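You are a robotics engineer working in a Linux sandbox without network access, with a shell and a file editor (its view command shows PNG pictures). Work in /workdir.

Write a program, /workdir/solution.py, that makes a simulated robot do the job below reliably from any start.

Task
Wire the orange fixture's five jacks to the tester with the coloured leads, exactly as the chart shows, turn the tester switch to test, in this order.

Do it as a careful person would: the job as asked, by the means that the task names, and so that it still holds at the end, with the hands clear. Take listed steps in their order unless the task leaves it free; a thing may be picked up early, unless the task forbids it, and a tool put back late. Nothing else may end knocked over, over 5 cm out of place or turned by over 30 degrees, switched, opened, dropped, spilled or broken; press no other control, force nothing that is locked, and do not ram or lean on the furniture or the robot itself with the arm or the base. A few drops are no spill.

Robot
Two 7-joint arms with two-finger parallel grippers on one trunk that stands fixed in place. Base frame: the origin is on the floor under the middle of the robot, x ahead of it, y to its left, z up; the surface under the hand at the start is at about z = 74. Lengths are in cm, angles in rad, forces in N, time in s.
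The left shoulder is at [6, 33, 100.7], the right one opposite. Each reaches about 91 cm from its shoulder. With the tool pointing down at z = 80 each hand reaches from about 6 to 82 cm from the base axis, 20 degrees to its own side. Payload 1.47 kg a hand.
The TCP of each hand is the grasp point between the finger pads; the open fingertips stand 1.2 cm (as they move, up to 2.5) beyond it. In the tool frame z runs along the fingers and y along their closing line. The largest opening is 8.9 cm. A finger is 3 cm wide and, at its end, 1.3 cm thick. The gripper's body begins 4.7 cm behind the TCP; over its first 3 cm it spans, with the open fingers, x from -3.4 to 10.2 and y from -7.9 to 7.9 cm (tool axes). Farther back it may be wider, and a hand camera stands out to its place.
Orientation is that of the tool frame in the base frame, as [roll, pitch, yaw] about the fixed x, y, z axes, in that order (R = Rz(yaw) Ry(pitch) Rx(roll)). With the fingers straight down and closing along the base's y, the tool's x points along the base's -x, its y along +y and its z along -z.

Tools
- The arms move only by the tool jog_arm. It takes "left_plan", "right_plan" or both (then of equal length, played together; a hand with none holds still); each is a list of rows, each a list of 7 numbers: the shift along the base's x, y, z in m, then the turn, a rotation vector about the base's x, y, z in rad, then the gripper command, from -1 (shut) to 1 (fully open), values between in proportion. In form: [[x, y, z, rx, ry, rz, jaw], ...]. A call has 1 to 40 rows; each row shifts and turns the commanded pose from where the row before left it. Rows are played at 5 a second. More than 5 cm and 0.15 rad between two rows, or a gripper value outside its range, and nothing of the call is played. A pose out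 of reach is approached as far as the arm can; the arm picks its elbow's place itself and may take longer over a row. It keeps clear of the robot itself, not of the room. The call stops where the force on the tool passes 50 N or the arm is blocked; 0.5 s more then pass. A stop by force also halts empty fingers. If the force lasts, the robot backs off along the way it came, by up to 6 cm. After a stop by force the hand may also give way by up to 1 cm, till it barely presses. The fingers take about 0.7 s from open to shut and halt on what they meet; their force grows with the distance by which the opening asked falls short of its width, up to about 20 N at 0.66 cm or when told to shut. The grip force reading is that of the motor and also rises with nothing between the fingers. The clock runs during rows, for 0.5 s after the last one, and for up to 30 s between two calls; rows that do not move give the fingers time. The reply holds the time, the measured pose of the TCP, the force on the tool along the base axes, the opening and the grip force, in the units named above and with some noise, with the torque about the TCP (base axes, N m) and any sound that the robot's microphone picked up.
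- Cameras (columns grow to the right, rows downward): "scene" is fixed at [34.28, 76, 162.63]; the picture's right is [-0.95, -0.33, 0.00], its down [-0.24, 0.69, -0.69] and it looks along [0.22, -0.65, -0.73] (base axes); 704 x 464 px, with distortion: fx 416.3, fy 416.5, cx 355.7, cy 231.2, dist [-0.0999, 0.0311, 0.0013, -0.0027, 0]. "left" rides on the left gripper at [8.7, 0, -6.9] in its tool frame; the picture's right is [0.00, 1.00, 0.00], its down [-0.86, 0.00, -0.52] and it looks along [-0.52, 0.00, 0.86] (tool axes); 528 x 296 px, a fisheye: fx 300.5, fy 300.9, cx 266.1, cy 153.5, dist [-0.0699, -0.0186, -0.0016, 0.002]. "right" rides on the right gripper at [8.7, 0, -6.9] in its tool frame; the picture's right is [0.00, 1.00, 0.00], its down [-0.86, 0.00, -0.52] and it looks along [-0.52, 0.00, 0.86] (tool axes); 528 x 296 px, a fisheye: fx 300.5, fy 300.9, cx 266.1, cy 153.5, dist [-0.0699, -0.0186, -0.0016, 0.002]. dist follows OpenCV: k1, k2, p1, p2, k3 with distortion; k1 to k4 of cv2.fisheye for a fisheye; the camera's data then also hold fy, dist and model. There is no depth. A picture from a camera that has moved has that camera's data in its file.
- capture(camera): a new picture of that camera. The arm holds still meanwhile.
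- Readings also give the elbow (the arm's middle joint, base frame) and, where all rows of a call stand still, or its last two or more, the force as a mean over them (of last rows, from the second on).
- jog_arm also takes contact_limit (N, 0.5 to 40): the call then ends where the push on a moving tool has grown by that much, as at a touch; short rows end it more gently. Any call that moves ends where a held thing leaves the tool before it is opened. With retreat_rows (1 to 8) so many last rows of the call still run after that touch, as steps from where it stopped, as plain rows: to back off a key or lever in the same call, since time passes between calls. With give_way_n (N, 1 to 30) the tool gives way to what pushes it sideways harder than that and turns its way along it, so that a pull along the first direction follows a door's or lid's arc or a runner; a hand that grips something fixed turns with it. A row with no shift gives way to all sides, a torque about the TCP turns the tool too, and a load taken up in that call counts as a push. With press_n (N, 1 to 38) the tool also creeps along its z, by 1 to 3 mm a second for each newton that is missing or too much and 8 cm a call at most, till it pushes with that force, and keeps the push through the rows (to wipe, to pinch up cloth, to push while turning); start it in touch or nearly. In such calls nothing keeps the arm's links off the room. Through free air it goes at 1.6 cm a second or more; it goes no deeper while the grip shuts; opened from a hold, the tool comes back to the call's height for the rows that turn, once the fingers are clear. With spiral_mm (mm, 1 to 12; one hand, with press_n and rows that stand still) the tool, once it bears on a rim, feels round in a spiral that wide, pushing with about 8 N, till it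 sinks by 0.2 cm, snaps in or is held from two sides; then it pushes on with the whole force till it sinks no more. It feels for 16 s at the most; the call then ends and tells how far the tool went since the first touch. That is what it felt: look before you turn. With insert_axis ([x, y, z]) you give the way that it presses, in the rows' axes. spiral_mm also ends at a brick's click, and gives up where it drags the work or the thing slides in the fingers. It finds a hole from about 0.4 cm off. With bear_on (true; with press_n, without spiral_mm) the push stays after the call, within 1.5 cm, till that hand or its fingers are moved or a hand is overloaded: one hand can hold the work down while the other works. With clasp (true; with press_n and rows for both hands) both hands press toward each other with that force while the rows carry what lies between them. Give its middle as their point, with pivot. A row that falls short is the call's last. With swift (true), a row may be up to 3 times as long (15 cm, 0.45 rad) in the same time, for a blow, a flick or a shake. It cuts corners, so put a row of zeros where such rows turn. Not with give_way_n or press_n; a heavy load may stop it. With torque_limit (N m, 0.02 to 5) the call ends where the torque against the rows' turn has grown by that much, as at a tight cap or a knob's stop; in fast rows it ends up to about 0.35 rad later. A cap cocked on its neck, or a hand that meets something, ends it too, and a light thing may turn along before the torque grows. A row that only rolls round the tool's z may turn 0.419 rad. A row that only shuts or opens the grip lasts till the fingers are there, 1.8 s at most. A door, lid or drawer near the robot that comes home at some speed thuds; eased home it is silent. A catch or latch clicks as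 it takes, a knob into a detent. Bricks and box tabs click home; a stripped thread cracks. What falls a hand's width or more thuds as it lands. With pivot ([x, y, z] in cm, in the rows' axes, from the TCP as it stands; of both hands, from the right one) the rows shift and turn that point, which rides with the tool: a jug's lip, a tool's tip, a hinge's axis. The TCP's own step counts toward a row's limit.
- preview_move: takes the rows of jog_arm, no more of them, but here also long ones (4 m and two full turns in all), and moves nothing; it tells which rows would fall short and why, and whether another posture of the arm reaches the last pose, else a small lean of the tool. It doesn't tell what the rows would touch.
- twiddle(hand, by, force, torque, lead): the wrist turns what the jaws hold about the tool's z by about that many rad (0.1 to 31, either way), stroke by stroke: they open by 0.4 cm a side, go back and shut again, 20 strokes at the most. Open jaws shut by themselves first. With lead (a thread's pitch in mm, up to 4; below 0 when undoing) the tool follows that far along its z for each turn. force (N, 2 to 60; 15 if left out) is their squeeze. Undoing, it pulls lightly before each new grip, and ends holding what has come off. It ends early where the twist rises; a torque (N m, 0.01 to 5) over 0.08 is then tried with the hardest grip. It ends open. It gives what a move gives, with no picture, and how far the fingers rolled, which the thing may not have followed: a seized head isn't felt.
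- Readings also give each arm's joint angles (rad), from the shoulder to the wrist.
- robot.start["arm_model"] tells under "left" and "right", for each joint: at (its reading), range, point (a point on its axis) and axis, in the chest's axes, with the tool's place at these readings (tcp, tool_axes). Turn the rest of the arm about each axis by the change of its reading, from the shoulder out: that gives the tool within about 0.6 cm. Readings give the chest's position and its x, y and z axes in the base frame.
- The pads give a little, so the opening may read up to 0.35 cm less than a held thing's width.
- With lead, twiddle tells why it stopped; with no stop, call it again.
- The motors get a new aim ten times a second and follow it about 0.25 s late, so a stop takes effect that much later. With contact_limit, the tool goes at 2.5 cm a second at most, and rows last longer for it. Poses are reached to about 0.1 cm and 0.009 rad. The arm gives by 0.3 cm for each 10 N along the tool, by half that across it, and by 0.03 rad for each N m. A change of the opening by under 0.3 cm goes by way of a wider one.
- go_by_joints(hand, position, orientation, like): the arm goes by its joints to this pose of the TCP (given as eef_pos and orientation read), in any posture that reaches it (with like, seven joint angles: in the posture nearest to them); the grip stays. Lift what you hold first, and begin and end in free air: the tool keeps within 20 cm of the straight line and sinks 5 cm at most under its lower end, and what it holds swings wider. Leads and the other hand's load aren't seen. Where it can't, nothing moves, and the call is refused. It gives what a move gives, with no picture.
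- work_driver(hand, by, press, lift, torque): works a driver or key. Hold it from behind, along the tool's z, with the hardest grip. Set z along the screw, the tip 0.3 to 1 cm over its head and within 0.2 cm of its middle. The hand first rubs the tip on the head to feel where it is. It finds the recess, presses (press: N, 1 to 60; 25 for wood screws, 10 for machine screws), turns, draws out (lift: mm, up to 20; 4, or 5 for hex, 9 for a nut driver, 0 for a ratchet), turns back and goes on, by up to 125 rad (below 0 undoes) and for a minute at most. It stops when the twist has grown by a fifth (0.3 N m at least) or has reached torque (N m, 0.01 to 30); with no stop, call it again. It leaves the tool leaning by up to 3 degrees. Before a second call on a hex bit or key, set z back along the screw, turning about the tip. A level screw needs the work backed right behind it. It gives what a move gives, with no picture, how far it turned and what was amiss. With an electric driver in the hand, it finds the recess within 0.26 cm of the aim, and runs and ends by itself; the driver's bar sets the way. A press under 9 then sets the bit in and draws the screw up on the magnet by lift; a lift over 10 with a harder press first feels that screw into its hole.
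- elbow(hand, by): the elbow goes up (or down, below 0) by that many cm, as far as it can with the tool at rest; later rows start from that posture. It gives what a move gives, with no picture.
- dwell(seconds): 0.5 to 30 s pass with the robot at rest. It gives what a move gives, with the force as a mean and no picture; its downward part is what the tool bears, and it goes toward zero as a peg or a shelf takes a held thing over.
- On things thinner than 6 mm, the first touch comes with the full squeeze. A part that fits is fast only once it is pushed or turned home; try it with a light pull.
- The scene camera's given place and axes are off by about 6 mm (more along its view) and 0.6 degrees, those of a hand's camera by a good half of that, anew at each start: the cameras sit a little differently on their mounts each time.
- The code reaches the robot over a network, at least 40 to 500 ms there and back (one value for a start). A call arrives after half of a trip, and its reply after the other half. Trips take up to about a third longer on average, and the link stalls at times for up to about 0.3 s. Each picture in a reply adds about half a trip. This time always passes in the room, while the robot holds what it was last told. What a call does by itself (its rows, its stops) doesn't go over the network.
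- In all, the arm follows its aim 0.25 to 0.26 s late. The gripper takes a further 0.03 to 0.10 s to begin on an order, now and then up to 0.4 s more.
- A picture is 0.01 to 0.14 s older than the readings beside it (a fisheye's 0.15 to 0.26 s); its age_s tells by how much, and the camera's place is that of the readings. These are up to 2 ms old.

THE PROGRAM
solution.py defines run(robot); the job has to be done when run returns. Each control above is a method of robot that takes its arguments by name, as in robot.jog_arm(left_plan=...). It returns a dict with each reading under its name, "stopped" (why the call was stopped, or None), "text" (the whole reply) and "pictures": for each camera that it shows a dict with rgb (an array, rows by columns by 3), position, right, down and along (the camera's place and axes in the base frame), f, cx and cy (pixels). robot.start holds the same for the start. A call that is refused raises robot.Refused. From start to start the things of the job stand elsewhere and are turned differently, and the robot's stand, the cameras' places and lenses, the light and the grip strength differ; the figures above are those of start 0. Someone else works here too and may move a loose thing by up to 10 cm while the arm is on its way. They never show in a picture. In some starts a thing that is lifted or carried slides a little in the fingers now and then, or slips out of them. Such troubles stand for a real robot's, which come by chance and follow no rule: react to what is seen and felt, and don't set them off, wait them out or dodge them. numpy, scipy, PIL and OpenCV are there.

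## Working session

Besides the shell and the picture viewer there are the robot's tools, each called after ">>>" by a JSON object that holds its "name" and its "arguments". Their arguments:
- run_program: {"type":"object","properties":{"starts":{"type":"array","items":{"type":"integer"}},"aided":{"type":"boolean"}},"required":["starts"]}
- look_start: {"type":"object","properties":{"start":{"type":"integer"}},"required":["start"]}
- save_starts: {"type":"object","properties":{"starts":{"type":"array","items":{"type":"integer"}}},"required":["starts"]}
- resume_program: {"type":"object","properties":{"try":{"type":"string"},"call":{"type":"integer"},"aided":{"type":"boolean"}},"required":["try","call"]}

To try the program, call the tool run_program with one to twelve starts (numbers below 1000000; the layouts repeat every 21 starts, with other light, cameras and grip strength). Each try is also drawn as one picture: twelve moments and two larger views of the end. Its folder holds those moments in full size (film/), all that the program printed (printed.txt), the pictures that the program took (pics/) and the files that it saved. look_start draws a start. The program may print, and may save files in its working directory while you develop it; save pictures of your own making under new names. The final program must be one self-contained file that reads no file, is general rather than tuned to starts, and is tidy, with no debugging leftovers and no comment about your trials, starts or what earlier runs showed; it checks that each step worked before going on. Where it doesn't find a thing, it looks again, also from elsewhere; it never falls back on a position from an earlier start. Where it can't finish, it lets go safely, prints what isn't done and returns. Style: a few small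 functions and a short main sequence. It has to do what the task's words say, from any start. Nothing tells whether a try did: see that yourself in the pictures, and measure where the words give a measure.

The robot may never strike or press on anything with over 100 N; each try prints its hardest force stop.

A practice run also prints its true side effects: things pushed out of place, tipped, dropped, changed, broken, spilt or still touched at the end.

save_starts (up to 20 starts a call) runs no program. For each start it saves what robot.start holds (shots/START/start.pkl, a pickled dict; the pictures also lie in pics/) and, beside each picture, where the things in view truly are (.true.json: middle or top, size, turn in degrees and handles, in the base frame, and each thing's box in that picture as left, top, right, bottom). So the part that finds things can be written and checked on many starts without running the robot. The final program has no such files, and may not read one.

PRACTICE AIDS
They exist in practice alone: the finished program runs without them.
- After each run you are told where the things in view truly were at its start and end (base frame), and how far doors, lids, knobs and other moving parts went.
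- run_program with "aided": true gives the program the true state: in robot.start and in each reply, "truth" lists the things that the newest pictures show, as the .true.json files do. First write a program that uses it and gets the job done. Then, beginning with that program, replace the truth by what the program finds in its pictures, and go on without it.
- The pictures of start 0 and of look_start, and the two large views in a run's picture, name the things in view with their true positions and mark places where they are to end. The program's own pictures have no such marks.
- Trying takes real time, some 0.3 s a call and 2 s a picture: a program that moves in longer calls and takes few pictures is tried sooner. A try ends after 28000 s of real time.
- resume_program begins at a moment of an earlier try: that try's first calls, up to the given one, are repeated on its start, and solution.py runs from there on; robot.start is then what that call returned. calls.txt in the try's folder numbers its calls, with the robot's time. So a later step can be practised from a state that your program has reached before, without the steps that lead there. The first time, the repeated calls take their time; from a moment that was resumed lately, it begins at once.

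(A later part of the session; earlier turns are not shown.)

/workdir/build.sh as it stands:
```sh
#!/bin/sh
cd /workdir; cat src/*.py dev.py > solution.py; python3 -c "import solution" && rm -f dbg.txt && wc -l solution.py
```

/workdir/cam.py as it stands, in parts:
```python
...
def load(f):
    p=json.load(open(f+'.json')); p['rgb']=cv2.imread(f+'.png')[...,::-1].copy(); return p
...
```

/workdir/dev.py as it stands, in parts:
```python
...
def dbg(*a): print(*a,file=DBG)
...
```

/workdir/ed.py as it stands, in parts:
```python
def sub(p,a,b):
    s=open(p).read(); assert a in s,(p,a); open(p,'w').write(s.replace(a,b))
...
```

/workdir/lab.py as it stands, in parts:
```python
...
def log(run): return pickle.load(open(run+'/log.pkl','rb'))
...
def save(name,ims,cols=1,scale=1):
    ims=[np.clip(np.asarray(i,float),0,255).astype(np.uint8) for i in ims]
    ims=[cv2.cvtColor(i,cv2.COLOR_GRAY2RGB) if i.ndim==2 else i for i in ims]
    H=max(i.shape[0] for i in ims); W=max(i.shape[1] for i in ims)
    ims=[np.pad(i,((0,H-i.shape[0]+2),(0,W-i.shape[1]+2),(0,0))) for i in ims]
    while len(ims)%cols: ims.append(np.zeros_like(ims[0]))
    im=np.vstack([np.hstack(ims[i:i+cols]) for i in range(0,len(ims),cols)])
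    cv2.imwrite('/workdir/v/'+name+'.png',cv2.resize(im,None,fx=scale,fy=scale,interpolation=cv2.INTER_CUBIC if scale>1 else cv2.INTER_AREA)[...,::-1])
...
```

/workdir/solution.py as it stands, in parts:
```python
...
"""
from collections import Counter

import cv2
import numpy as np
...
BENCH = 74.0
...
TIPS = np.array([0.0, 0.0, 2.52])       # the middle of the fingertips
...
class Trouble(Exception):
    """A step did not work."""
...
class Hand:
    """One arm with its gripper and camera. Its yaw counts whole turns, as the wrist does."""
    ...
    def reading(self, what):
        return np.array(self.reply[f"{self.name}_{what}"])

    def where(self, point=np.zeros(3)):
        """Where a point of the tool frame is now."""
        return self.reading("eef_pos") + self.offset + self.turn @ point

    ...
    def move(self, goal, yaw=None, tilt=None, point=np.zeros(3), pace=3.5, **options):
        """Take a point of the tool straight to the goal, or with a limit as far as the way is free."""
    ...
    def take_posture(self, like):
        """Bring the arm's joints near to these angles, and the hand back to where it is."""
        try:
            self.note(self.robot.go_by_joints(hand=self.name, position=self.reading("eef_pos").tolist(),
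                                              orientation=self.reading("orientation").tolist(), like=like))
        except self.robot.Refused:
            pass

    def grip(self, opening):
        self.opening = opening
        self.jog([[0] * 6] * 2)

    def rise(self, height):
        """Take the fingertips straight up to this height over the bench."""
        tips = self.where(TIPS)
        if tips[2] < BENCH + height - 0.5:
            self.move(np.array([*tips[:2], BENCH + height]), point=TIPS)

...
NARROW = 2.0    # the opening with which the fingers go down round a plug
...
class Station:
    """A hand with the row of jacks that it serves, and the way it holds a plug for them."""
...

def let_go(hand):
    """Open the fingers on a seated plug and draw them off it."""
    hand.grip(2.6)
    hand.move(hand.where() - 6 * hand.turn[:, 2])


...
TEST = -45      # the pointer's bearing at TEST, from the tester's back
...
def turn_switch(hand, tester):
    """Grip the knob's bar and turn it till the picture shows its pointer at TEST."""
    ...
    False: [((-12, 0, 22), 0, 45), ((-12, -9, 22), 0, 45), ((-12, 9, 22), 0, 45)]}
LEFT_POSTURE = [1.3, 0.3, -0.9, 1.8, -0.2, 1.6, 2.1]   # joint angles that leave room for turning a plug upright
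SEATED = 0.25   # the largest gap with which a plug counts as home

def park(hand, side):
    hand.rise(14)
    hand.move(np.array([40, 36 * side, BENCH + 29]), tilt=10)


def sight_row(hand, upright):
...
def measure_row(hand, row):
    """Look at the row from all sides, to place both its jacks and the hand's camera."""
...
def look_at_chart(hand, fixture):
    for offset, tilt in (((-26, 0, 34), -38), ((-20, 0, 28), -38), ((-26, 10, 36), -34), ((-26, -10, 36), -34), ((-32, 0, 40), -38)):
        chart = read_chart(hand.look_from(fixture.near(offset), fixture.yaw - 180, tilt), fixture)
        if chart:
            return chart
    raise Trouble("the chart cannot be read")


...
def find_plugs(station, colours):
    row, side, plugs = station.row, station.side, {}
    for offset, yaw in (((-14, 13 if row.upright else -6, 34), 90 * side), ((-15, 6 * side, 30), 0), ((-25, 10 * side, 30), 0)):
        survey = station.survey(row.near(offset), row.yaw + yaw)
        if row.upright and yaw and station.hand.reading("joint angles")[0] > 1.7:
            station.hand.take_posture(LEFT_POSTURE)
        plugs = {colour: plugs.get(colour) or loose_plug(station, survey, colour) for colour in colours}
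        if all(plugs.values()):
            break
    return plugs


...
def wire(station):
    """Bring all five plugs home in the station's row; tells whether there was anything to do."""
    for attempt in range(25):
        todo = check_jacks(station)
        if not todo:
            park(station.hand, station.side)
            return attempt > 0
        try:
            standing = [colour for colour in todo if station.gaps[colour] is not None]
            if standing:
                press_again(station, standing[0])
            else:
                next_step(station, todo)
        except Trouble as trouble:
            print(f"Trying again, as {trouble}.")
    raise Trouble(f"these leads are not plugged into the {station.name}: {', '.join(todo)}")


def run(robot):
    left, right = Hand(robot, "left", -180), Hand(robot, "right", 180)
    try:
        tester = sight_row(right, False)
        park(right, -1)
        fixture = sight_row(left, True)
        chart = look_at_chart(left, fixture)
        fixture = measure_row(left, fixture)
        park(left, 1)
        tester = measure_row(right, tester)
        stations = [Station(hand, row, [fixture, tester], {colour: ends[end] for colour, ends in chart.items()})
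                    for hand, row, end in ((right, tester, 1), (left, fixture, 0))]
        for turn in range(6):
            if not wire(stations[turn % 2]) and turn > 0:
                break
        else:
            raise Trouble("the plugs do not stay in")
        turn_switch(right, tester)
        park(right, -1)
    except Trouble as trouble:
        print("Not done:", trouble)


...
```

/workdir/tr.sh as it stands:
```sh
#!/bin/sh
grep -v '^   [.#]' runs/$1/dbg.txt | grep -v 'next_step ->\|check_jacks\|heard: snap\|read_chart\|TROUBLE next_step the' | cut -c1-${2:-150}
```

```bash
cd /workdir && cp solution.py v/solution_021.py; for s in 54 59 46 56 60 55; do echo "== $s"; cat runs/021_start$s/printed.txt | cut -c1-200; ./tr.sh 021_start$s 110 | grep -v 'find_plugs\|measure_row\|free_place'; done
```

```text
== 54
78.2 HOOK tester white white@[66.5, -11.3],-80 crowd 0.00
115.8 PLUG_IN tester green@[58.7, -11.2],-47 crowd 0.00
164.9 SHIFT tester red@[52.5, -15.5],-90 crowd 1.81
202.2 PLUG_IN tester red@[56.5, -15.8],-82 crowd 0.00
243.9 PLUG_IN tester white@[60.7, -8.3],-38 crowd 0.00
284.8 PLUG_IN tester yellow@[44.4, -14.2],-88 crowd 0.00
325.3 PLUG_IN tester blue@[49.5, -14.8],-86 crowd 0.00
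369.5 HOOK fixture green green@[62.0, 36.4],84 crowd 0.00
406.7 SHIFT fixture white@[57.1, 37.8],84 crowd 2.02
442.1 PLUG_IN fixture white@[48.6, 37.0],94 crowd 0.00
482.5 SHIFT fixture blue@[46.7, 28.1],96 crowd 0.28
518.0 PLUG_IN fixture blue@[56.1, 27.9],88 crowd 0.00
558.5 PLUG_IN fixture green@[59.6, 36.6],97 crowd 0.00
602.8 PLUG_IN fixture yellow@[43.5, 30.6],101 crowd 0.00
648.4 PLUG_IN fixture red@[52.6, 35.1],90 crowd 0.00
696.2 TURN_SWITCH right row [67.5  -7.01 77.85] 0.02 
700.7 find_pointer -> (array([72.65, -7.01, 83.65]), np.float64(44.0))
   ! heard: click
718.6 find_pointer -> (array([72.65, -7.06, 83.65]), np.float64(-47.0))
== 59
93.2 HOOK tester yellow yellow@[65.6, -2.5],-56 crowd 0.00
130.3 PLUG_IN tester green@[61.8, -20.2],-87 crowd 0.00
180.9 PLUG_IN tester yellow@[62.3, -3.9],-65 crowd 0.00
227.6 PLUG_IN tester red@[52.8, -17.7],-91 crowd 0.00
274.6 PLUG_IN tester white@[58.1, -18.8],-92 crowd 0.00
321.9 PLUG_IN tester blue@[48.1, -18.6],-89 crowd 0.00
375.6 HOOK fixture green green@[59.1, 30.9],102 crowd 1.11
415.2 HOOK fixture green green@[58.3, 30.9],114 crowd 0.63
455.8 SHIFT fixture white@[55.8, 32.6],98 crowd 4.19
500.6 PLUG_IN fixture white@[59.5, 37.0],92 crowd 0.00
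548.5 SHIFT fixture blue@[47.0, 28.0],92 crowd 0.55
592.7 PLUG_IN fixture blue@[55.1, 25.4],85 crowd 0.00
641.0 PLUG_IN fixture green@[57.6, 31.1],106 crowd 0.00
688.0 PLUG_IN fixture yellow@[47.3, 33.1],107 crowd 0.00
735.1 PLUG_IN fixture red@[54.6, 33.5],115 crowd 0.00
794.2 TURN_SWITCH right row [67.77 -7.01 77.77] -0.00 
800.2 find_pointer -> (array([72.92, -7.01, 83.57]), np.float64(45.0))
   ! heard: click
821.3 find_pointer -> (array([72.87, -6.96, 83.57]), np.float64(-45.0))
== 46
79.7 HOOK tester green green@[58.6, -26.8],-83 crowd 0.00
107.7 HOOK tester red red@[58.9, -19.1],-69 crowd 0.88
139.4 PLUG_IN tester green@[55.9, -26.8],-86 crowd 0.00
187.6 PLUG_IN tester red@[54.9, -20.1],-90 crowd 0.00
229.2 PLUG_IN tester white@[47.7, -31.5],-94 crowd 0.00
271.9 PLUG_IN tester yellow@[41.3, -26.6],-98 crowd 0.00
315.8 PLUG_IN tester blue@[38.0, -25.4],-85 crowd 0.00
368.1 HOOK fixture white white@[55.8, 18.9],70 crowd 0.85
403.8 SHIFT fixture white@[54.9, 18.9],59 crowd 0.51
442.7 PLUG_IN fixture white@[46.1, 14.4],133 crowd 0.00
485.5 PLUG_IN fixture blue@[42.5, 18.1],93 crowd 0.00
526.8 PLUG_IN fixture green@[52.2, 24.5],112 crowd 0.00
569.3 PLUG_IN fixture yellow@[38.7, 20.1],102 crowd 0.00
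612.9 PLUG_IN fixture red@[47.1, 30.0],100 crowd 0.00
666.2 TURN_SWITCH right row [ 62.46 -16.88  77.84] 0.11 
670.8 find_pointer -> (array([ 67.71, -16.87,  83.64]), np.float64(46.0))
   ! heard: click
689.8 find_pointer -> (array([ 67.66, -16.92,  83.64]), np.float64(-45.0))
== 56
80.2 HOOK tester green green@[65.3, -19.4],-82 crowd 0.00
119.5 PLUG_IN tester green@[62.5, -15.9],-40 crowd 0.00
158.3 PLUG_IN tester red@[56.0, -8.3],-65 crowd 0.00
203.4 PLUG_IN tester white@[50.1, -22.3],-95 crowd 0.00
   ! right hand out of reach, approached as far as the arm can: row 1 (row 1: joint 1 at its end (1 is at the 
239.8 SHIFT tester yellow@[48.2, -6.0],-101 crowd 0.99
   ! right hand out of reach, approached as far as the arm can: row 1 (row 1: joint 1 at its end (1 is at the 
275.9 PLUG_IN tester yellow@[56.0, -4.8],-93 crowd 0.00
316.5 PLUG_IN tester blue@[46.9, -21.4],-94 crowd 0.00
360.6 SHIFT fixture white@[54.5, 29.0],84 crowd 3.62
394.2 PLUG_IN fixture white@[47.0, 28.1],113 crowd 0.04
438.0 SHIFT fixture blue@[52.4, 27.7],86 crowd 1.45
470.8 PLUG_IN fixture blue@[46.7, 27.0],87 crowd 0.00
505.4 HOOK fixture green green@[60.5, 31.5],95 crowd 0.53
549.1 HOOK fixture green green@[60.4, 31.5],96 crowd 0.46
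595.5 PLUG_IN fixture green@[59.0, 29.1],49 crowd 0.00
639.8 PLUG_IN fixture yellow@[49.6, 31.3],86 crowd 0.00
681.0 PLUG_IN fixture red@[56.1, 37.7],74 crowd 0.00
725.0 TURN_SWITCH right row [67.52 -7.08 77.82] -0.00 
729.2 find_pointer -> (array([72.72, -7.03, 83.62]), np.float64(46.0))
   ! right hand out of reach, approached as far as the arm can: row 14 (row 14: joint 1 at its end (1 is at th
   ! heard: click
   ! right hand out of reach, approached as far as the arm can: row 1 (row 1: joint 1 at its end (1 is at the 
   ! right hand out of reach, approached as far as the arm can: row 1 (row 1: joint 1 at its end (1 is at the 
746.1 find_pointer -> (array([72.67, -7.03, 83.62]), np.float64(-46.0))
== 60
73.9 SHIFT tester green@[59.6, -18.6],-89 crowd 0.94
108.2 PLUG_IN tester green@[53.1, -18.5],-91 crowd 0.00
148.7 PLUG_IN tester red@[52.1, -11.6],-106 crowd 0.00
187.2 PLUG_IN tester white@[56.9, -18.4],-89 crowd 0.00
227.3 PLUG_IN tester yellow@[44.3, -8.8],-100 crowd 0.00
266.7 PLUG_IN tester blue@[47.3, -12.4],-90 crowd 0.00
307.6 HOOK fixture green green@[60.9, 32.3],95 crowd 0.59
341.7 HOOK fixture green green@[60.3, 29.2],54 crowd 0.00
373.2 SHIFT fixture white@[54.0, 31.6],76 crowd 0.50
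412.2 PLUG_IN fixture white@[46.9, 33.5],89 crowd 0.00
443.8 PRESS_AGAIN fixture white 
469.9 PLUG_IN fixture blue@[47.4, 27.3],83 crowd 0.14
508.1 PLUG_IN fixture green@[59.5, 29.9],44 crowd 0.00
545.4 PLUG_IN fixture yellow@[50.8, 31.0],78 crowd 0.00
583.3 PLUG_IN fixture red@[58.2, 34.0],54 crowd 0.00
627.5 TURN_SWITCH right row [67.7  -6.87 77.83] -0.07 
631.8 find_pointer -> (array([72.9 , -6.92, 83.63]), np.float64(45.0))
   ! heard: click
649.0 find_pointer -> (array([72.9 , -6.92, 83.63]), np.float64(-43.0))
== 55
94.9 HOOK tester red red@[65.9, -7.5],-77 crowd 0.58
136.2 PLUG_IN tester green@[60.3, -18.0],-76 crowd 0.00
188.9 PLUG_IN tester red@[59.8, -7.4],-60 crowd 0.00
241.9 PLUG_IN tester yellow@[50.5, -10.0],-90 crowd 0.00
294.3 PLUG_IN tester white@[55.7, -16.0],-87 crowd 0.00
344.8 PLUG_IN tester blue@[44.4, -22.3],-95 crowd 0.00
397.7 HOOK fixture green green@[60.5, 33.2],85 crowd 0.00
439.8 SHIFT fixture white@[54.4, 35.4],91 crowd 0.52
483.1 PLUG_IN fixture white@[50.8, 35.0],92 crowd 0.00
532.1 PLUG_IN fixture blue@[48.4, 27.6],86 crowd 0.00
576.7 HOOK fixture green green@[60.9, 33.6],84 crowd 0.00
623.5 PLUG_IN fixture green@[59.6, 30.8],54 crowd 0.00
673.0 PLUG_IN fixture yellow@[44.5, 31.3],101 crowd 0.00
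728.1 PLUG_IN fixture red@[54.6, 39.4],79 crowd 0.00
785.7 TURN_SWITCH right row [67.57 -7.1  77.88] -0.09 
790.8 find_pointer -> (array([72.82, -7.11, 83.68]), np.float64(46.0))
   ! heard: click
812.8 find_pointer -> (array([72.77, -7.16, 83.68]), np.float64(-42.0))
```

View /workdir/runs/021_start60/film.png

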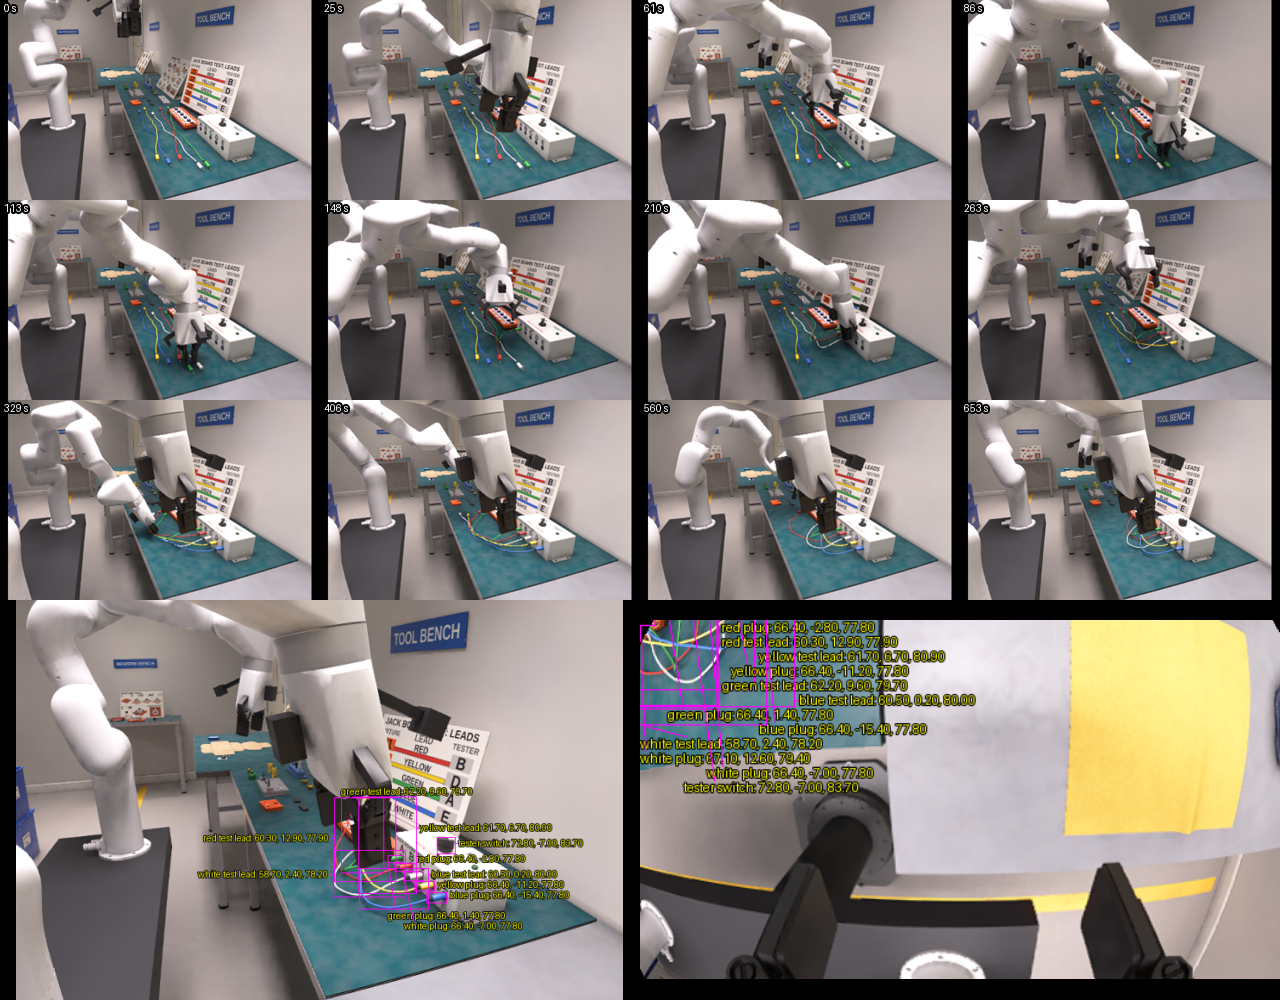

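```bash
cd /workdir && cat lab.py | head -40; ls runs/021_start56/ runs/021_start56/pics | tail -8; grep -n -B3 -A2 'out of reach' runs/021_start56/dbg.txt | cut -c1-260 | head -60
```

```text
import glob,pickle,numpy as np,cv2
np.set_printoptions(precision=2,suppress=True,linewidth=170)
for f in sorted(glob.glob('/workdir/src/*.py')): exec(open(f).read())
RUNS=['runs/011_start4']+['runs/012_start%d'%i for i in (6,7,9,12,14,16,17,18)]
def log(run): return pickle.load(open(run+'/log.pkl','rb'))
def views(run,tag,hand=None,mount=np.zeros(6)): return [View(l['picture'],mount) for l in log(run) if l['tag']==tag and (hand is None or l['hand']==hand)]
def save(name,ims,cols=1,scale=1):
    ims=[np.clip(np.asarray(i,float),0,255).astype(np.uint8) for i in ims]
    ims=[cv2.cvtColor(i,cv2.COLOR_GRAY2RGB) if i.ndim==2 else i for i in ims]
    H=max(i.shape[0] for i in ims); W=max(i.shape[1] for i in ims)
    ims=[np.pad(i,((0,H-i.shape[0]+2),(0,W-i.shape[1]+2),(0,0))) for i in ims]
    while len(ims)%cols: ims.append(np.zeros_like(ims[0]))
    im=np.vstack([np.hstack(ims[i:i+cols]) for i in range(0,len(ims),cols)])
    cv2.imwrite('/workdir/v/'+name+'.png',cv2.resize(im,None,fx=scale,fy=scale,interpolation=cv2.INTER_CUBIC if scale>1 else cv2.INTER_AREA)[...,::-1])
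X,Y=np.eye(3)[:2]
def rows_of(L): return [Row(l['upright'],l['middle'],l['yaw'],l['pitch']) for l in L if l['tag']=='row']
def view_of(l): return View(l['picture'],l['mount'])
def paint(S):
    k=S.taken[...,None]*np.array([90,90,90.])
    for c,col in zip(COLOURS,((255,0,0),(255,255,0),(0,255,0),(0,0,255),(255,255,255))): k[S.leads[c]>0]=col
    k[S.thick>0]=0.6*k[S.thick>0]+np.array([100,0,100])
    return k[::-1,::-1]
485_left.json
485_left.png
489_right.json
489_right.png
494_right.json
494_right.png
506_right.json
506_right.png
166-   # 35 find_plugs
167-233.0 find_plugs -> yellow@[48.2, -6.0],-102 blue@[46.8, -21.4],-93
168-   . r 238.8 [53.06 -8.32 99.84] y-92 t31 F [-0.1  0.3  0.7] w 8.89 q [ 3.06 -1.   -1.63  1.25 -1.24  2.19  2.69] 
169:   ! right hand out of reach, approached as far as the arm can: row 1 (row 1: joint 1 at its end (1 is at the shoulder); short by 0.7 cm and 0.0 rad)
170-   . r 239.8 [53.08 -8.36 99.81] y-92 t31 F [ 0.  -1.  -0.7] w 8.89 q [ 3.06 -1.   -1.63  1.25 -1.24  2.19  2.69] 
171-   # 36 next_step
--
193-   # 40 find_plugs
194-267.8 find_plugs -> yellow@[56.0, -4.9],-92 blue@[46.8, -21.4],-94
195-   . r 274.8 [ 53.82  -8.64 100.66] y-91 t31 F [ 0.  -0.2 -0.9] w 8.88 q [ 3.06 -1.06 -1.54  1.22 -1.33  2.25  2.67] 
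196:   ! right hand out of reach, approached as far as the arm can: row 1 (row 1: joint 1 at its end (1 is at the shoulder); short by 2.1 cm and 0.0 rad)
197-   . r 275.9 [ 53.77  -8.62 100.73] y-91 t31 F [ 0.1 -0.2  0.5] w 8.88 q [ 3.06 -1.06 -1.54  1.22 -1.33  2.26  2.67] 
198-   # 41 next_step
--
520-   . r 735.6 [72.09 -7.6  86.59] y46 t20 F [-0.1  0.1  0.4] w 2.96 q [ 2.69 -1.52 -1.45  1.34 -1.58  1.35  0.1 ] 
521-   . r 737.0 [72.13 -7.64 86.6 ] y45 t20 F [ 0.6 -2.3 -0.4] w 1.01 q [ 2.69 -1.52 -1.45  1.34 -1.58  1.35  0.11] 
522-   . r 740.4 [72.1  -6.35 86.6 ] y-42 t20 F [ 0.5 -0.5  0.4] w 1.01 q [ 3.06 -1.4  -1.56  1.02 -1.78  1.7   1.64] 
523:   ! right hand out of reach, approached as far as the arm can: row 14 (row 14: joint 1 at its end (1 is at the shoulder); short by 0.1 cm and 0.087 rad)
524-   . r 741.5 [72.1  -6.36 86.6 ] y-42 t20 F [-1.5 -0.5  0.1] w 3.0 q [ 3.06 -1.4  -1.56  1.02 -1.78  1.7   1.64] 
525-   ! heard: click
526-   . r 742.3 [72.12 -6.6  87.72] y-42 t20 F [-0.2  0.5  0.8] w 3.0 q [ 3.06 -1.36 -1.6   1.02 -1.73  1.68  1.64] 
527:   ! right hand out of reach, approached as far as the arm can: row 1 (row 1: joint 1 at its end (1 is at the shoulder); short by 2.2 cm and 0.0 rad)
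528-   . r 743.0 [72.   -6.66 88.25] y-42 t20 F [ 0.1 -0.1 -0.4] w 3.0 q [ 3.05 -1.35 -1.59  1.03 -1.72  1.69  1.64] 
529:   ! right hand out of reach, approached as far as the arm can: row 1 (row 1: joint 1 at its end (1 is at the shoulder); short by 1.1 cm and 0.0 rad)
530-   . r 745.0 [68.9  -6.94 91.38] y0 t31 F [-0.1 -0.4 -0.5] w 8.84 q [ 2.63 -1.33 -1.51  1.66 -1.83  1.4   1.2 ] 
531-   . r 746.1 [68.95 -6.98 91.37] y0 t31 F [ 0.6 -0.8  0.7] w 8.84 q [ 2.63 -1.33 -1.51  1.66 -1.83  1.4   1.2 ] 
```

```bash
cd /workdir && python3 -c "
import pickle,numpy as np,cv2
ims=[]
for s in (54,59,46,56,60,55):
    L=pickle.load(open(f'runs/021_start{s}/log.pkl','rb'))
    p=[l for l in L if 'picture' in l][-1]
    ims.append(p['picture']['rgb'])
a=np.vstack([np.hstack(ims[:2]),np.hstack(ims[2:4]),np.hstack(ims[4:])])
cv2.imwrite('v/a.png',a[...,::-1])
"
```

```text
(no output)
```

View /workdir/v/a.png

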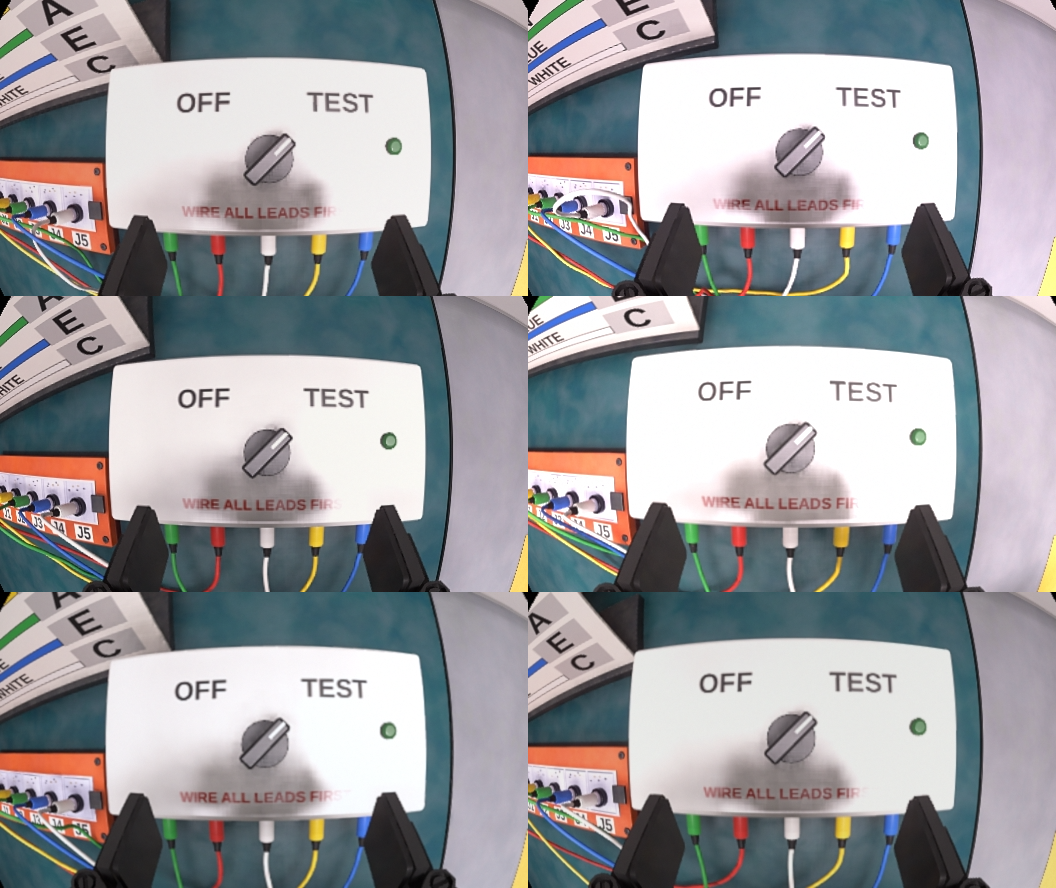

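```bash
cd /workdir && python3 -c "
from lab import *
L=log('runs/021_start60')
P=[l for l in L if 'picture' in l]
sw=[l for l in P if l['tag'] in('look_at_switch',)]
print([l['tag'] for l in P[-6:]])
ch=[l for l in P if l['tag']=='look_at_chart'][0]
ct=[l for l in P if l['tag']=='check_jacks' and l['hand']=='right']
cf=[l for l in P if l['tag']=='check_jacks' and l['hand']=='left']
mt=[l for l in P if l['tag']=='measure_row' and l['hand']=='right']
save('a',[sw[0]['picture']['rgb'],sw[-1]['picture']['rgb'],ch['picture']['rgb'][::-1,::-1],mt[0]['picture']['rgb'][::-1,::-1],ct[-1]['picture']['rgb'],cf[-1]['picture']['rgb'][::-1,::-1]],2)
"
```

```text
['next_step', 'check_jacks', 'check_jacks', 'check_jacks', 'look_at_switch', 'look_at_switch']
```

View /workdir/v/a.png

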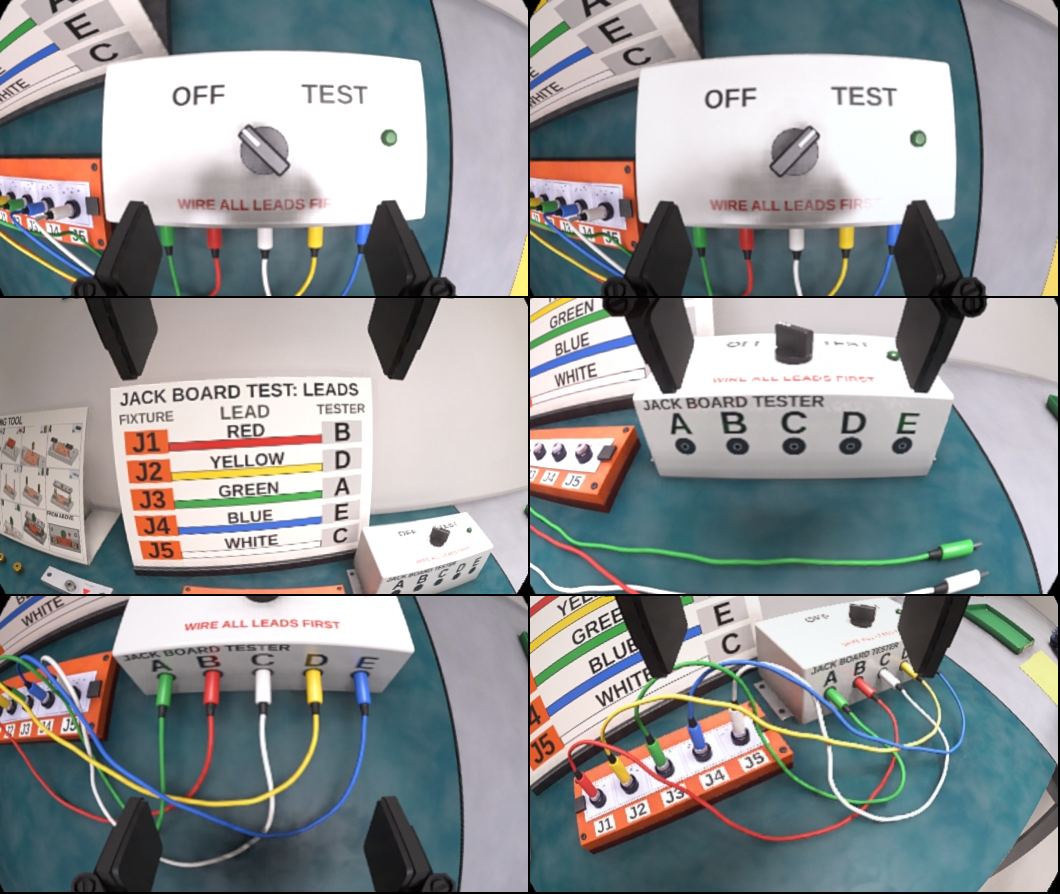

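```bash
cd /workdir && cat > qq.py <<'E'
import re,sys,glob,numpy as np,pickle
np.set_printoptions(precision=2,suppress=True,linewidth=170)
st=pickle.load(open(sorted(glob.glob('shots/*/start.pkl'))[0],'rb'))
R={h[0]:np.array([j['range'] for j in st['arm_model'][h]['joints']]) if 'joints' in st['arm_model'][h] else st['arm_model'][h] for h in('left','right')}
if len(sys.argv)<2: print(R); sys.exit()
for d in sorted(glob.glob('runs/'+sys.argv[1]+'*')):
    Q={'l':[],'r':[]}; sv={'l':[],'r':[]}
    for l in open(d+'/dbg.txt'):
        m=re.match(r'   \. (\w) ([\d.]+) .* q \[([^\]]*)\]',l)
        if m: h=m[1]; q=np.array(m[3].split(),float); Q[h].append(q)
        if re.match(r'   # \d+ find_plugs',l): sv[h].append(q)
    for h in 'lr':
        q=np.array(Q[h]); print(d[5:],h,'lo',q.min(0)-R[h][:,0],'hi',R[h][:,1]-q.max(0))
    if len(sys.argv)>2:
        for q in sv[sys.argv[2]]: print('     ',q)
E
python3 qq.py; python3 qq.py 021; python3 qq.py 021_start56 r;  python3 qq.py 021_start60 r; grep -c go_by_joints runs/021*/calls.txt
```

```text
{'l': {'at': [1.16745, -0.38868, -0.44698, 1.82684, -0.16528, 1.66696, -2.40751], 'range': [[-3.05433, 3.05433], [-2.02458, 2.05949], [-3.05433, 3.05433], [-0.05236, 3.15905], [-3.05433, 3.05433], [-1.65806, 3.10669], [-3.05433, 3.05433]], 'point': [[6.0, 33.0, 0.0], [6.0, 33.0, 0.0], [1.64, 43.21, 27.11], [5.45, 40.08, 28.91], [31.07, 18.68, 39.81], [31.07, 18.68, 39.81], [36.71, 13.59, 30.12]], 'axis': [[0.0, 0.0, -1.0], [0.9198, 0.3925, 0.0], [0.1488, -0.3486, -0.9254], [0.6724, 0.7218, -0.1638], [-0.7391, 0.6667, -0.0962], [0.6698, 0.7425, 0.0], [-0.0002, 0.0001, 1.0]], 'slides': [False, False, False, False, False, False, False], 'tcp': [36.72, 13.59, 15.14], 'tool_axes': [[-1.0, -0.0001, -0.0002], [-0.0001, 1.0, -0.0001], [0.0002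, -0.0001, -1.0]]}, 'r': {'at': [0.94492, -0.31608, -0.27245, 1.96559, -0.08412, 1.48161, -2.44887], 'range': [[-3.05433, 3.05433], [-2.02458, 2.05949], [-3.05433, 3.05433], [-0.05236, 3.15905], [-3.05433, 3.05433], [-1.65806, 3.10669], [-3.05433, 3.05433]], 'point': [[6.0, -33.0, 0.0], [6.0, -33.0, 0.0], [0.66, -40.38, 27.85], [4.62, -37.32, 29.42], [31.81, -15.59, 34.06], [31.81, -15.59, 34.06], [37.66, -10.73, 24.36]], 'axis': [[0.0, 0.0, 1.0], [-0.8105, 0.5857, 0.0], [-0.1821, -0.252, 0.9504], [-0.6308, 0.7714, 0.0837], [0.7663, 0.6363, -0.0891], [-0.6388, 0.7694, 0.0], [0.0, 0.0, -1.0]], 'slides': [False, False, False, False, False, False, False], 'tcp': [37.66, -10.73, 9.38], 'tool_axes': [[-1.0, -0.0003, 0.0], [-0.0003, 1.0, 0.0], [0.0, 0.0, -1.0]]}}
runs/021_start46/calls.txt:3
runs/021_start54/calls.txt:1
runs/021_start55/calls.txt:0
runs/021_start56/calls.txt:2
runs/021_start59/calls.txt:3
runs/021_start60/calls.txt:0Traceback (most recent call last):
  File "/workdir/qq.py", line 13, in <module>
    q=np.array(Q[h]); print(d[5:],h,'lo',q.min(0)-R[h][:,0],'hi',R[h][:,1]-q.max(0))
                                                  ~~~~^^^^^
KeyError: (slice(None, None, None), 0)
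Traceback (most recent call last):
  File "/workdir/qq.py", line 13, in <module>
    q=np.array(Q[h]); print(d[5:],h,'lo',q.min(0)-R[h][:,0],'hi',R[h][:,1]-q.max(0))
                                                  ~~~~^^^^^
KeyError: (slice(None, None, None), 0)
Traceback (most recent call last):
  File "/workdir/qq.py", line 13, in <module>
    q=np.array(Q[h]); print(d[5:],h,'lo',q.min(0)-R[h][:,0],'hi',R[h][:,1]-q.max(0))
                                                  ~~~~^^^^^
KeyError: (slice(None, None, None), 0)
```

```bash
cd /workdir && sed -i "s/^R=.*/R={h[0]:np.array(st['arm_model'][h]['range']) for h in('left','right')}/" qq.py; python3 qq.py 021; python3 qq.py 021_start56 r;  python3 qq.py 021_start60 r; python3 qq.py 021_start59 l
```

```text
021_start46 l lo [2.73 1.1  0.59 1.17 1.28 1.79 0.34] hi [ 0.35  1.06  2.5   0.51  0.67  1.2  -0.01]
021_start46 r lo [1.42 1.3  2.02 1.61 1.12 1.26 0.21] hi [1.79 1.44 1.06 0.44 2.38 1.34 0.52]
021_start54 l lo [ 2.61  0.99  0.12  1.28  1.33  1.63 -0.01] hi [0.33 0.91 2.7  0.52 0.93 1.4  0.05]
021_start54 r lo [3.66 1.09 0.38 0.95 1.74 1.56 0.16] hi [0.2  0.95 3.43 0.6  2.15 1.37 0.96]
021_start55 l lo [3.15 1.55 0.42 1.24 2.05 1.38 0.01] hi [0.28 0.9  3.05 0.45 0.89 1.42 0.11]
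021_start55 r lo [3.65 1.08 0.38 0.93 1.57 1.57 0.09] hi [0.61 0.95 3.32 0.7  2.22 1.34 0.81]
021_start56 l lo [2.62 1.3  0.26 1.31 1.26 1.9  0.05] hi [ 0.1   1.02  2.7   0.43  0.92  1.51 -0.02]
021_start56 r lo [3.89 0.45 0.89 1.07 0.92 1.61 0.13] hi [-0.02  1.32  3.41  0.71  2.19  0.82 -0.01]
021_start59 l lo [2.1  1.01 0.28 1.34 1.2  1.72 0.03] hi [ 0.39  1.01  2.14  0.5   0.97  1.4  -0.01]
021_start59 r lo [3.63 1.07 0.36 0.98 1.52 1.57 0.08] hi [0.6  0.95 3.35 0.71 2.21 1.41 0.83]
021_start60 l lo [2.74 1.58 0.31 1.3  1.67 1.42 0.03] hi [0.15 0.92 2.83 0.44 0.94 1.4  0.05]
021_start60 r lo [3.65 1.06 0.37 0.96 1.57 1.56 0.2 ] hi [0.6  0.96 3.42 0.66 2.15 1.33 0.89]
021_start56 l lo [2.62 1.3  0.26 1.31 1.26 1.9  0.05] hi [ 0.1   1.02  2.7   0.43  0.92  1.51 -0.02]
021_start56 r lo [3.89 0.45 0.89 1.07 0.92 1.61 0.13] hi [-0.02  1.32  3.41  0.71  2.19  0.82 -0.01]
      [ 1.    0.49 -0.48  1.34 -0.24  1.64  2.13]
      [ 1.09 -0.3  -0.56  2.44 -0.79  0.6   1.1 ]
      [ 1.38  0.7  -1.09  1.35  0.1   1.62  1.91]
      [ 1.78 -0.65 -1.1   2.39 -1.22  0.97  1.35]
      [ 3.06 -0.87 -1.79  1.24 -1.11  2.1   2.6 ]
      [ 3.06 -0.86 -1.79  1.25 -1.11  2.1   2.6 ]
      [ 2.11 -1.18 -1.14  2.37 -1.53  1.5   1.44]
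      [ 3.06 -0.89 -1.75  1.24 -1.14  2.13  2.6 ]
      [ 3.06 -0.86 -1.79  1.24 -1.11  2.1   2.6 ]
      [ 3.05 -1.07 -1.5   1.23 -1.36  2.29  2.66]
021_start60 l lo [2.74 1.58 0.31 1.3  1.67 1.42 0.03] hi [0.15 0.92 2.83 0.44 0.94 1.4  0.05]
021_start60 r lo [3.65 1.06 0.37 0.96 1.57 1.56 0.2 ] hi [0.6  0.96 3.42 0.66 2.15 1.33 0.89]
      [ 1.14  0.54 -0.67  1.34 -0.14  1.64  2.07]
      [ 1.31  0.65 -0.97  1.34  0.02  1.62  1.95]
      [ 1.42  0.78 -1.21  1.33  0.19  1.65  1.84]
      [ 1.47  0.94 -1.42  1.33  0.39  1.69  1.72]
      [ 1.46  0.93 -1.41  1.31  0.38  1.7   1.72]
      [ 1.47  0.94 -1.43  1.32  0.4   1.69  1.71]
021_start59 l lo [2.1  1.01 0.28 1.34 1.2  1.72 0.03] hi [ 0.39  1.01  2.14  0.5   0.97  1.4  -0.01]
021_start59 r lo [3.63 1.07 0.36 0.98 1.52 1.57 0.08] hi [0.6  0.95 3.35 0.71 2.21 1.41 0.83]
      [ 1.6   0.81 -1.69  1.88  0.27  1.32  1.4 ]
      [ 2.48 -0.16 -2.1   1.84 -0.63  1.48  2.1 ]
      [ 2.37 -0.18 -1.98  1.84 -0.66  1.5   2.12]
      [ 2.37 -0.19 -1.98  1.83 -0.66  1.51  2.13]
      [ 0.73  0.09 -0.44  1.86 -0.49  1.4   2.  ]
      [ 1.1   0.11 -0.83  1.86 -0.45  1.38  1.96]
      [ 0.7   0.08 -0.41  1.86 -0.49  1.4   2.  ]
      [ 0.36  0.07 -0.05  1.86 -0.52  1.41  2.02]
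      [ 0.09  0.08  0.23  1.85 -0.53  1.43  2.04]
```

```bash
cd /workdir && cat > fk.py <<'E'
import glob,pickle,numpy as np
from scipy.spatial.transform import Rotation as Rt
from scipy.optimize import least_squares
np.set_printoptions(precision=2,suppress=True,linewidth=170)
st=pickle.load(open(sorted(glob.glob('shots/*/start.pkl'))[0],'rb'))
def fk(h,q):
    m=st['arm_model'][h]; R=np.eye(3); t=np.zeros(3)
    for a,p,d in zip(m['axis'],m['point'],np.array(q)-m['at']):
        r=Rt.from_rotvec(np.array(a)/np.linalg.norm(a)*d).as_matrix(); p=np.array(p)
        t=t+R@(p-r@p); R=R@r
    return R@m['tcp']+t+[0,0,100.7], R@np.array(m['tool_axes']).T
def ik(h,p,R,like):
    def f(q):
        a,b=fk(h,q); return np.r_[a-p,30*Rt.from_matrix(b@R.T).as_rotvec(),0.05*(q-like)]
    return least_squares(f,like).x
if __name__=='__main__':
  P=np.array([1.3,0.45,-0.9,1.6,-0.1,1.6,2.1])
  for h,q in(('right',[3.06,-0.87,-1.79,1.24,-1.11,2.1,2.6]),('right',[2.0,0.5,-1.7,1.3,0,1.6,2.]),('left',[2.48,-0.16,-2.1,1.84,-0.63,1.48,2.1])):
    q=np.array(q); p,R=fk(h,q); g=ik(h,p,R,P); print(h,p,g)
    for s in np.linspace(0,1,7): print('   ',fk(h,q+s*(g-q))[0]-p)
E
python3 fk.py; grep -n -A3 go_by_joints runs/021_start59/calls.txt | cut -c1-300 | head -12
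```

```text
right [ 53.87  -9.34 101.12] [ 1.22  0.6  -0.83  1.33 -0.05  1.63  2.01]
    [0. 0. 0.]
    [-0.43 -5.13 11.97]
    [-3.77 -7.08 20.86]
    [-7.08 -5.1  24.65]
    [-7.52 -1.02 22.17]
    [-4.44  1.66 13.51]
    [-0. -0. -0.]
right [ 48.18  -7.31 124.63] [ 1.56  0.11 -0.8   1.28 -0.5   1.7   2.31]
    [0. 0. 0.]
    [ 0.71 -0.11 -1.86]
    [ 1.08 -0.12 -2.99]
    [ 1.16 -0.06 -3.37]
    [ 1.01  0.01 -2.99]
    [ 0.62  0.06 -1.85]
    [0. 0. 0.]
left [ 53.14  29.86 101.53] [ 1.26  0.15 -1.01  1.86 -0.4   1.36  1.93]
    [0. 0. 0.]
    [-0.14  0.13  1.94]
    [-0.29  0.13  3.26]
    [-0.36  0.03  3.8 ]
    [-0.32 -0.09  3.44]
    [-0.17 -0.12  2.16]
    [ 0. -0.  0.]
203:203 415.2 s go_by_joints
204-204 418.7 s jog_arm
205-205 420.1 s dwell
206-206 420.6 s capture
--
220:220 452.4 s go_by_joints
221-221 454.4 s jog_arm
222-222 455.8 s dwell
223-223 456.2 s capture
--
243:243 497.3 s go_by_joints
244-244 499.2 s jog_arm
```

```bash
cd /workdir && cat ed.py && python3 - <<'E'
from ed import *
sub(H,'''LEFT_POSTURE = [1.3, 0.3, -0.9, 1.8, -0.2, 1.6, 2.1]   # joint angles that leave room for turning a plug upright''',
'''POSTURE = [1.3, 0.45, -0.9, 1.6, -0.1, 1.6, 2.1]    # joint angles over the plugs that leave the shoulder room to turn''')
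sub(H,'''        if row.upright and yaw and station.hand.reading("joint angles")[0] > 1.7:
            station.hand.take_posture(LEFT_POSTURE)''','''        if yaw and station.hand.reading("joint angles")[0] > 1.7:
            station.hand.take_posture(POSTURE)''')
sub(H,'''            print(f"Trying again, as {trouble}.")
''','''            print(f"Trying again, as {trouble}.")
            release(station.hand)
''')
s=open(H).read()
s=s[:s.index('def run(robot):')]+'''def find_stations(left, right):
    """Find the tester, the fixture and the chart; the right hand serves the tester, the left one the fixture."""
    tester = sight_row(right, False)
    park(right)
    fixture = sight_row(left, True)
    chart = look_at_chart(left, fixture)
    fixture = measure_row(left, fixture)
    park(left)
    tester = measure_row(right, tester)
    return [Station(hand, row, [fixture, tester], {colour: ends[end] for colour, ends in chart.items()})
            for hand, row, end in ((right, tester, 1), (left, fixture, 0))]


def wire_both(stations):
    """Wire the rows in turn, till one is found still whole after the work on the other."""
    for turn in range(6):
        if not wire(stations[turn % 2]) and turn > 0:
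            return
    raise Trouble("the plugs do not stay in")


def run(robot):
    left, right = Hand(robot, "left", -180), Hand(robot, "right", 180)
    undone = "the wiring and the switch"
    try:
        stations = find_stations(left, right)
        wire_both(stations)
        undone = "the switch"
        turn_switch(right, stations[0].row)
        print("The leads are wired as the chart shows, and the switch is at TEST.")
    except (Trouble, robot.Refused) as trouble:
        print(f"Not done: {undone}, as {trouble}.")
    for hand in (right, left):
        with suppress(Trouble, robot.Refused):
            release(hand)
            park(hand)
'''
s=s.replace('''def park(hand, side):
    hand.rise(14)
    hand.move(np.array([40, 36 * side, BENCH + 29]), tilt=10)''','''def park(hand):
    hand.rise(14)
    hand.move(np.array([40, 36 if hand.name == "left" else -36, BENCH + 29]), tilt=10)''').replace('park(station.hand, station.side)','park(station.hand)')
open(H,'w').write(s)
sub(A,'from collections import Counter\n','from collections import Counter\nfrom contextlib import suppress\n')
sub(F,'''def let_go(hand):''','''def release(hand):
    """Set down what the fingers may still hold, and raise them."""
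    if hand.opening == 0 and hand.reading("width") > 0.2:
        hand.move(np.array([*hand.where(TIPS)[:2], BENCH + 1]), point=TIPS, contact_limit=3)
        hand.grip(NARROW)
    hand.rise(13)


def let_go(hand):''')
E
./build.sh && python3 -m pyflakes solution.py 2>&1 | head; python3 -c "import ast;ast.parse(open('/workdir/solution.py').read())"
```

```text
def sub(p,a,b):
    s=open(p).read(); assert a in s,(p,a); open(p,'w').write(s.replace(a,b))
def between(p,a,b,new):
    s=open(p).read(); i=s.index(a); j=s.index(b,i) if b else len(s); open(p,'w').write(s[:i]+new+s[j:])
A,B,C,D,E_,F,G,H=['src/'+n+'.py' for n in 'a_head b_view c_jacks d_chart e_plugs f_handle g_switch h_main'.split()]
918 solution.py
python3.13: No module named pyflakes
```

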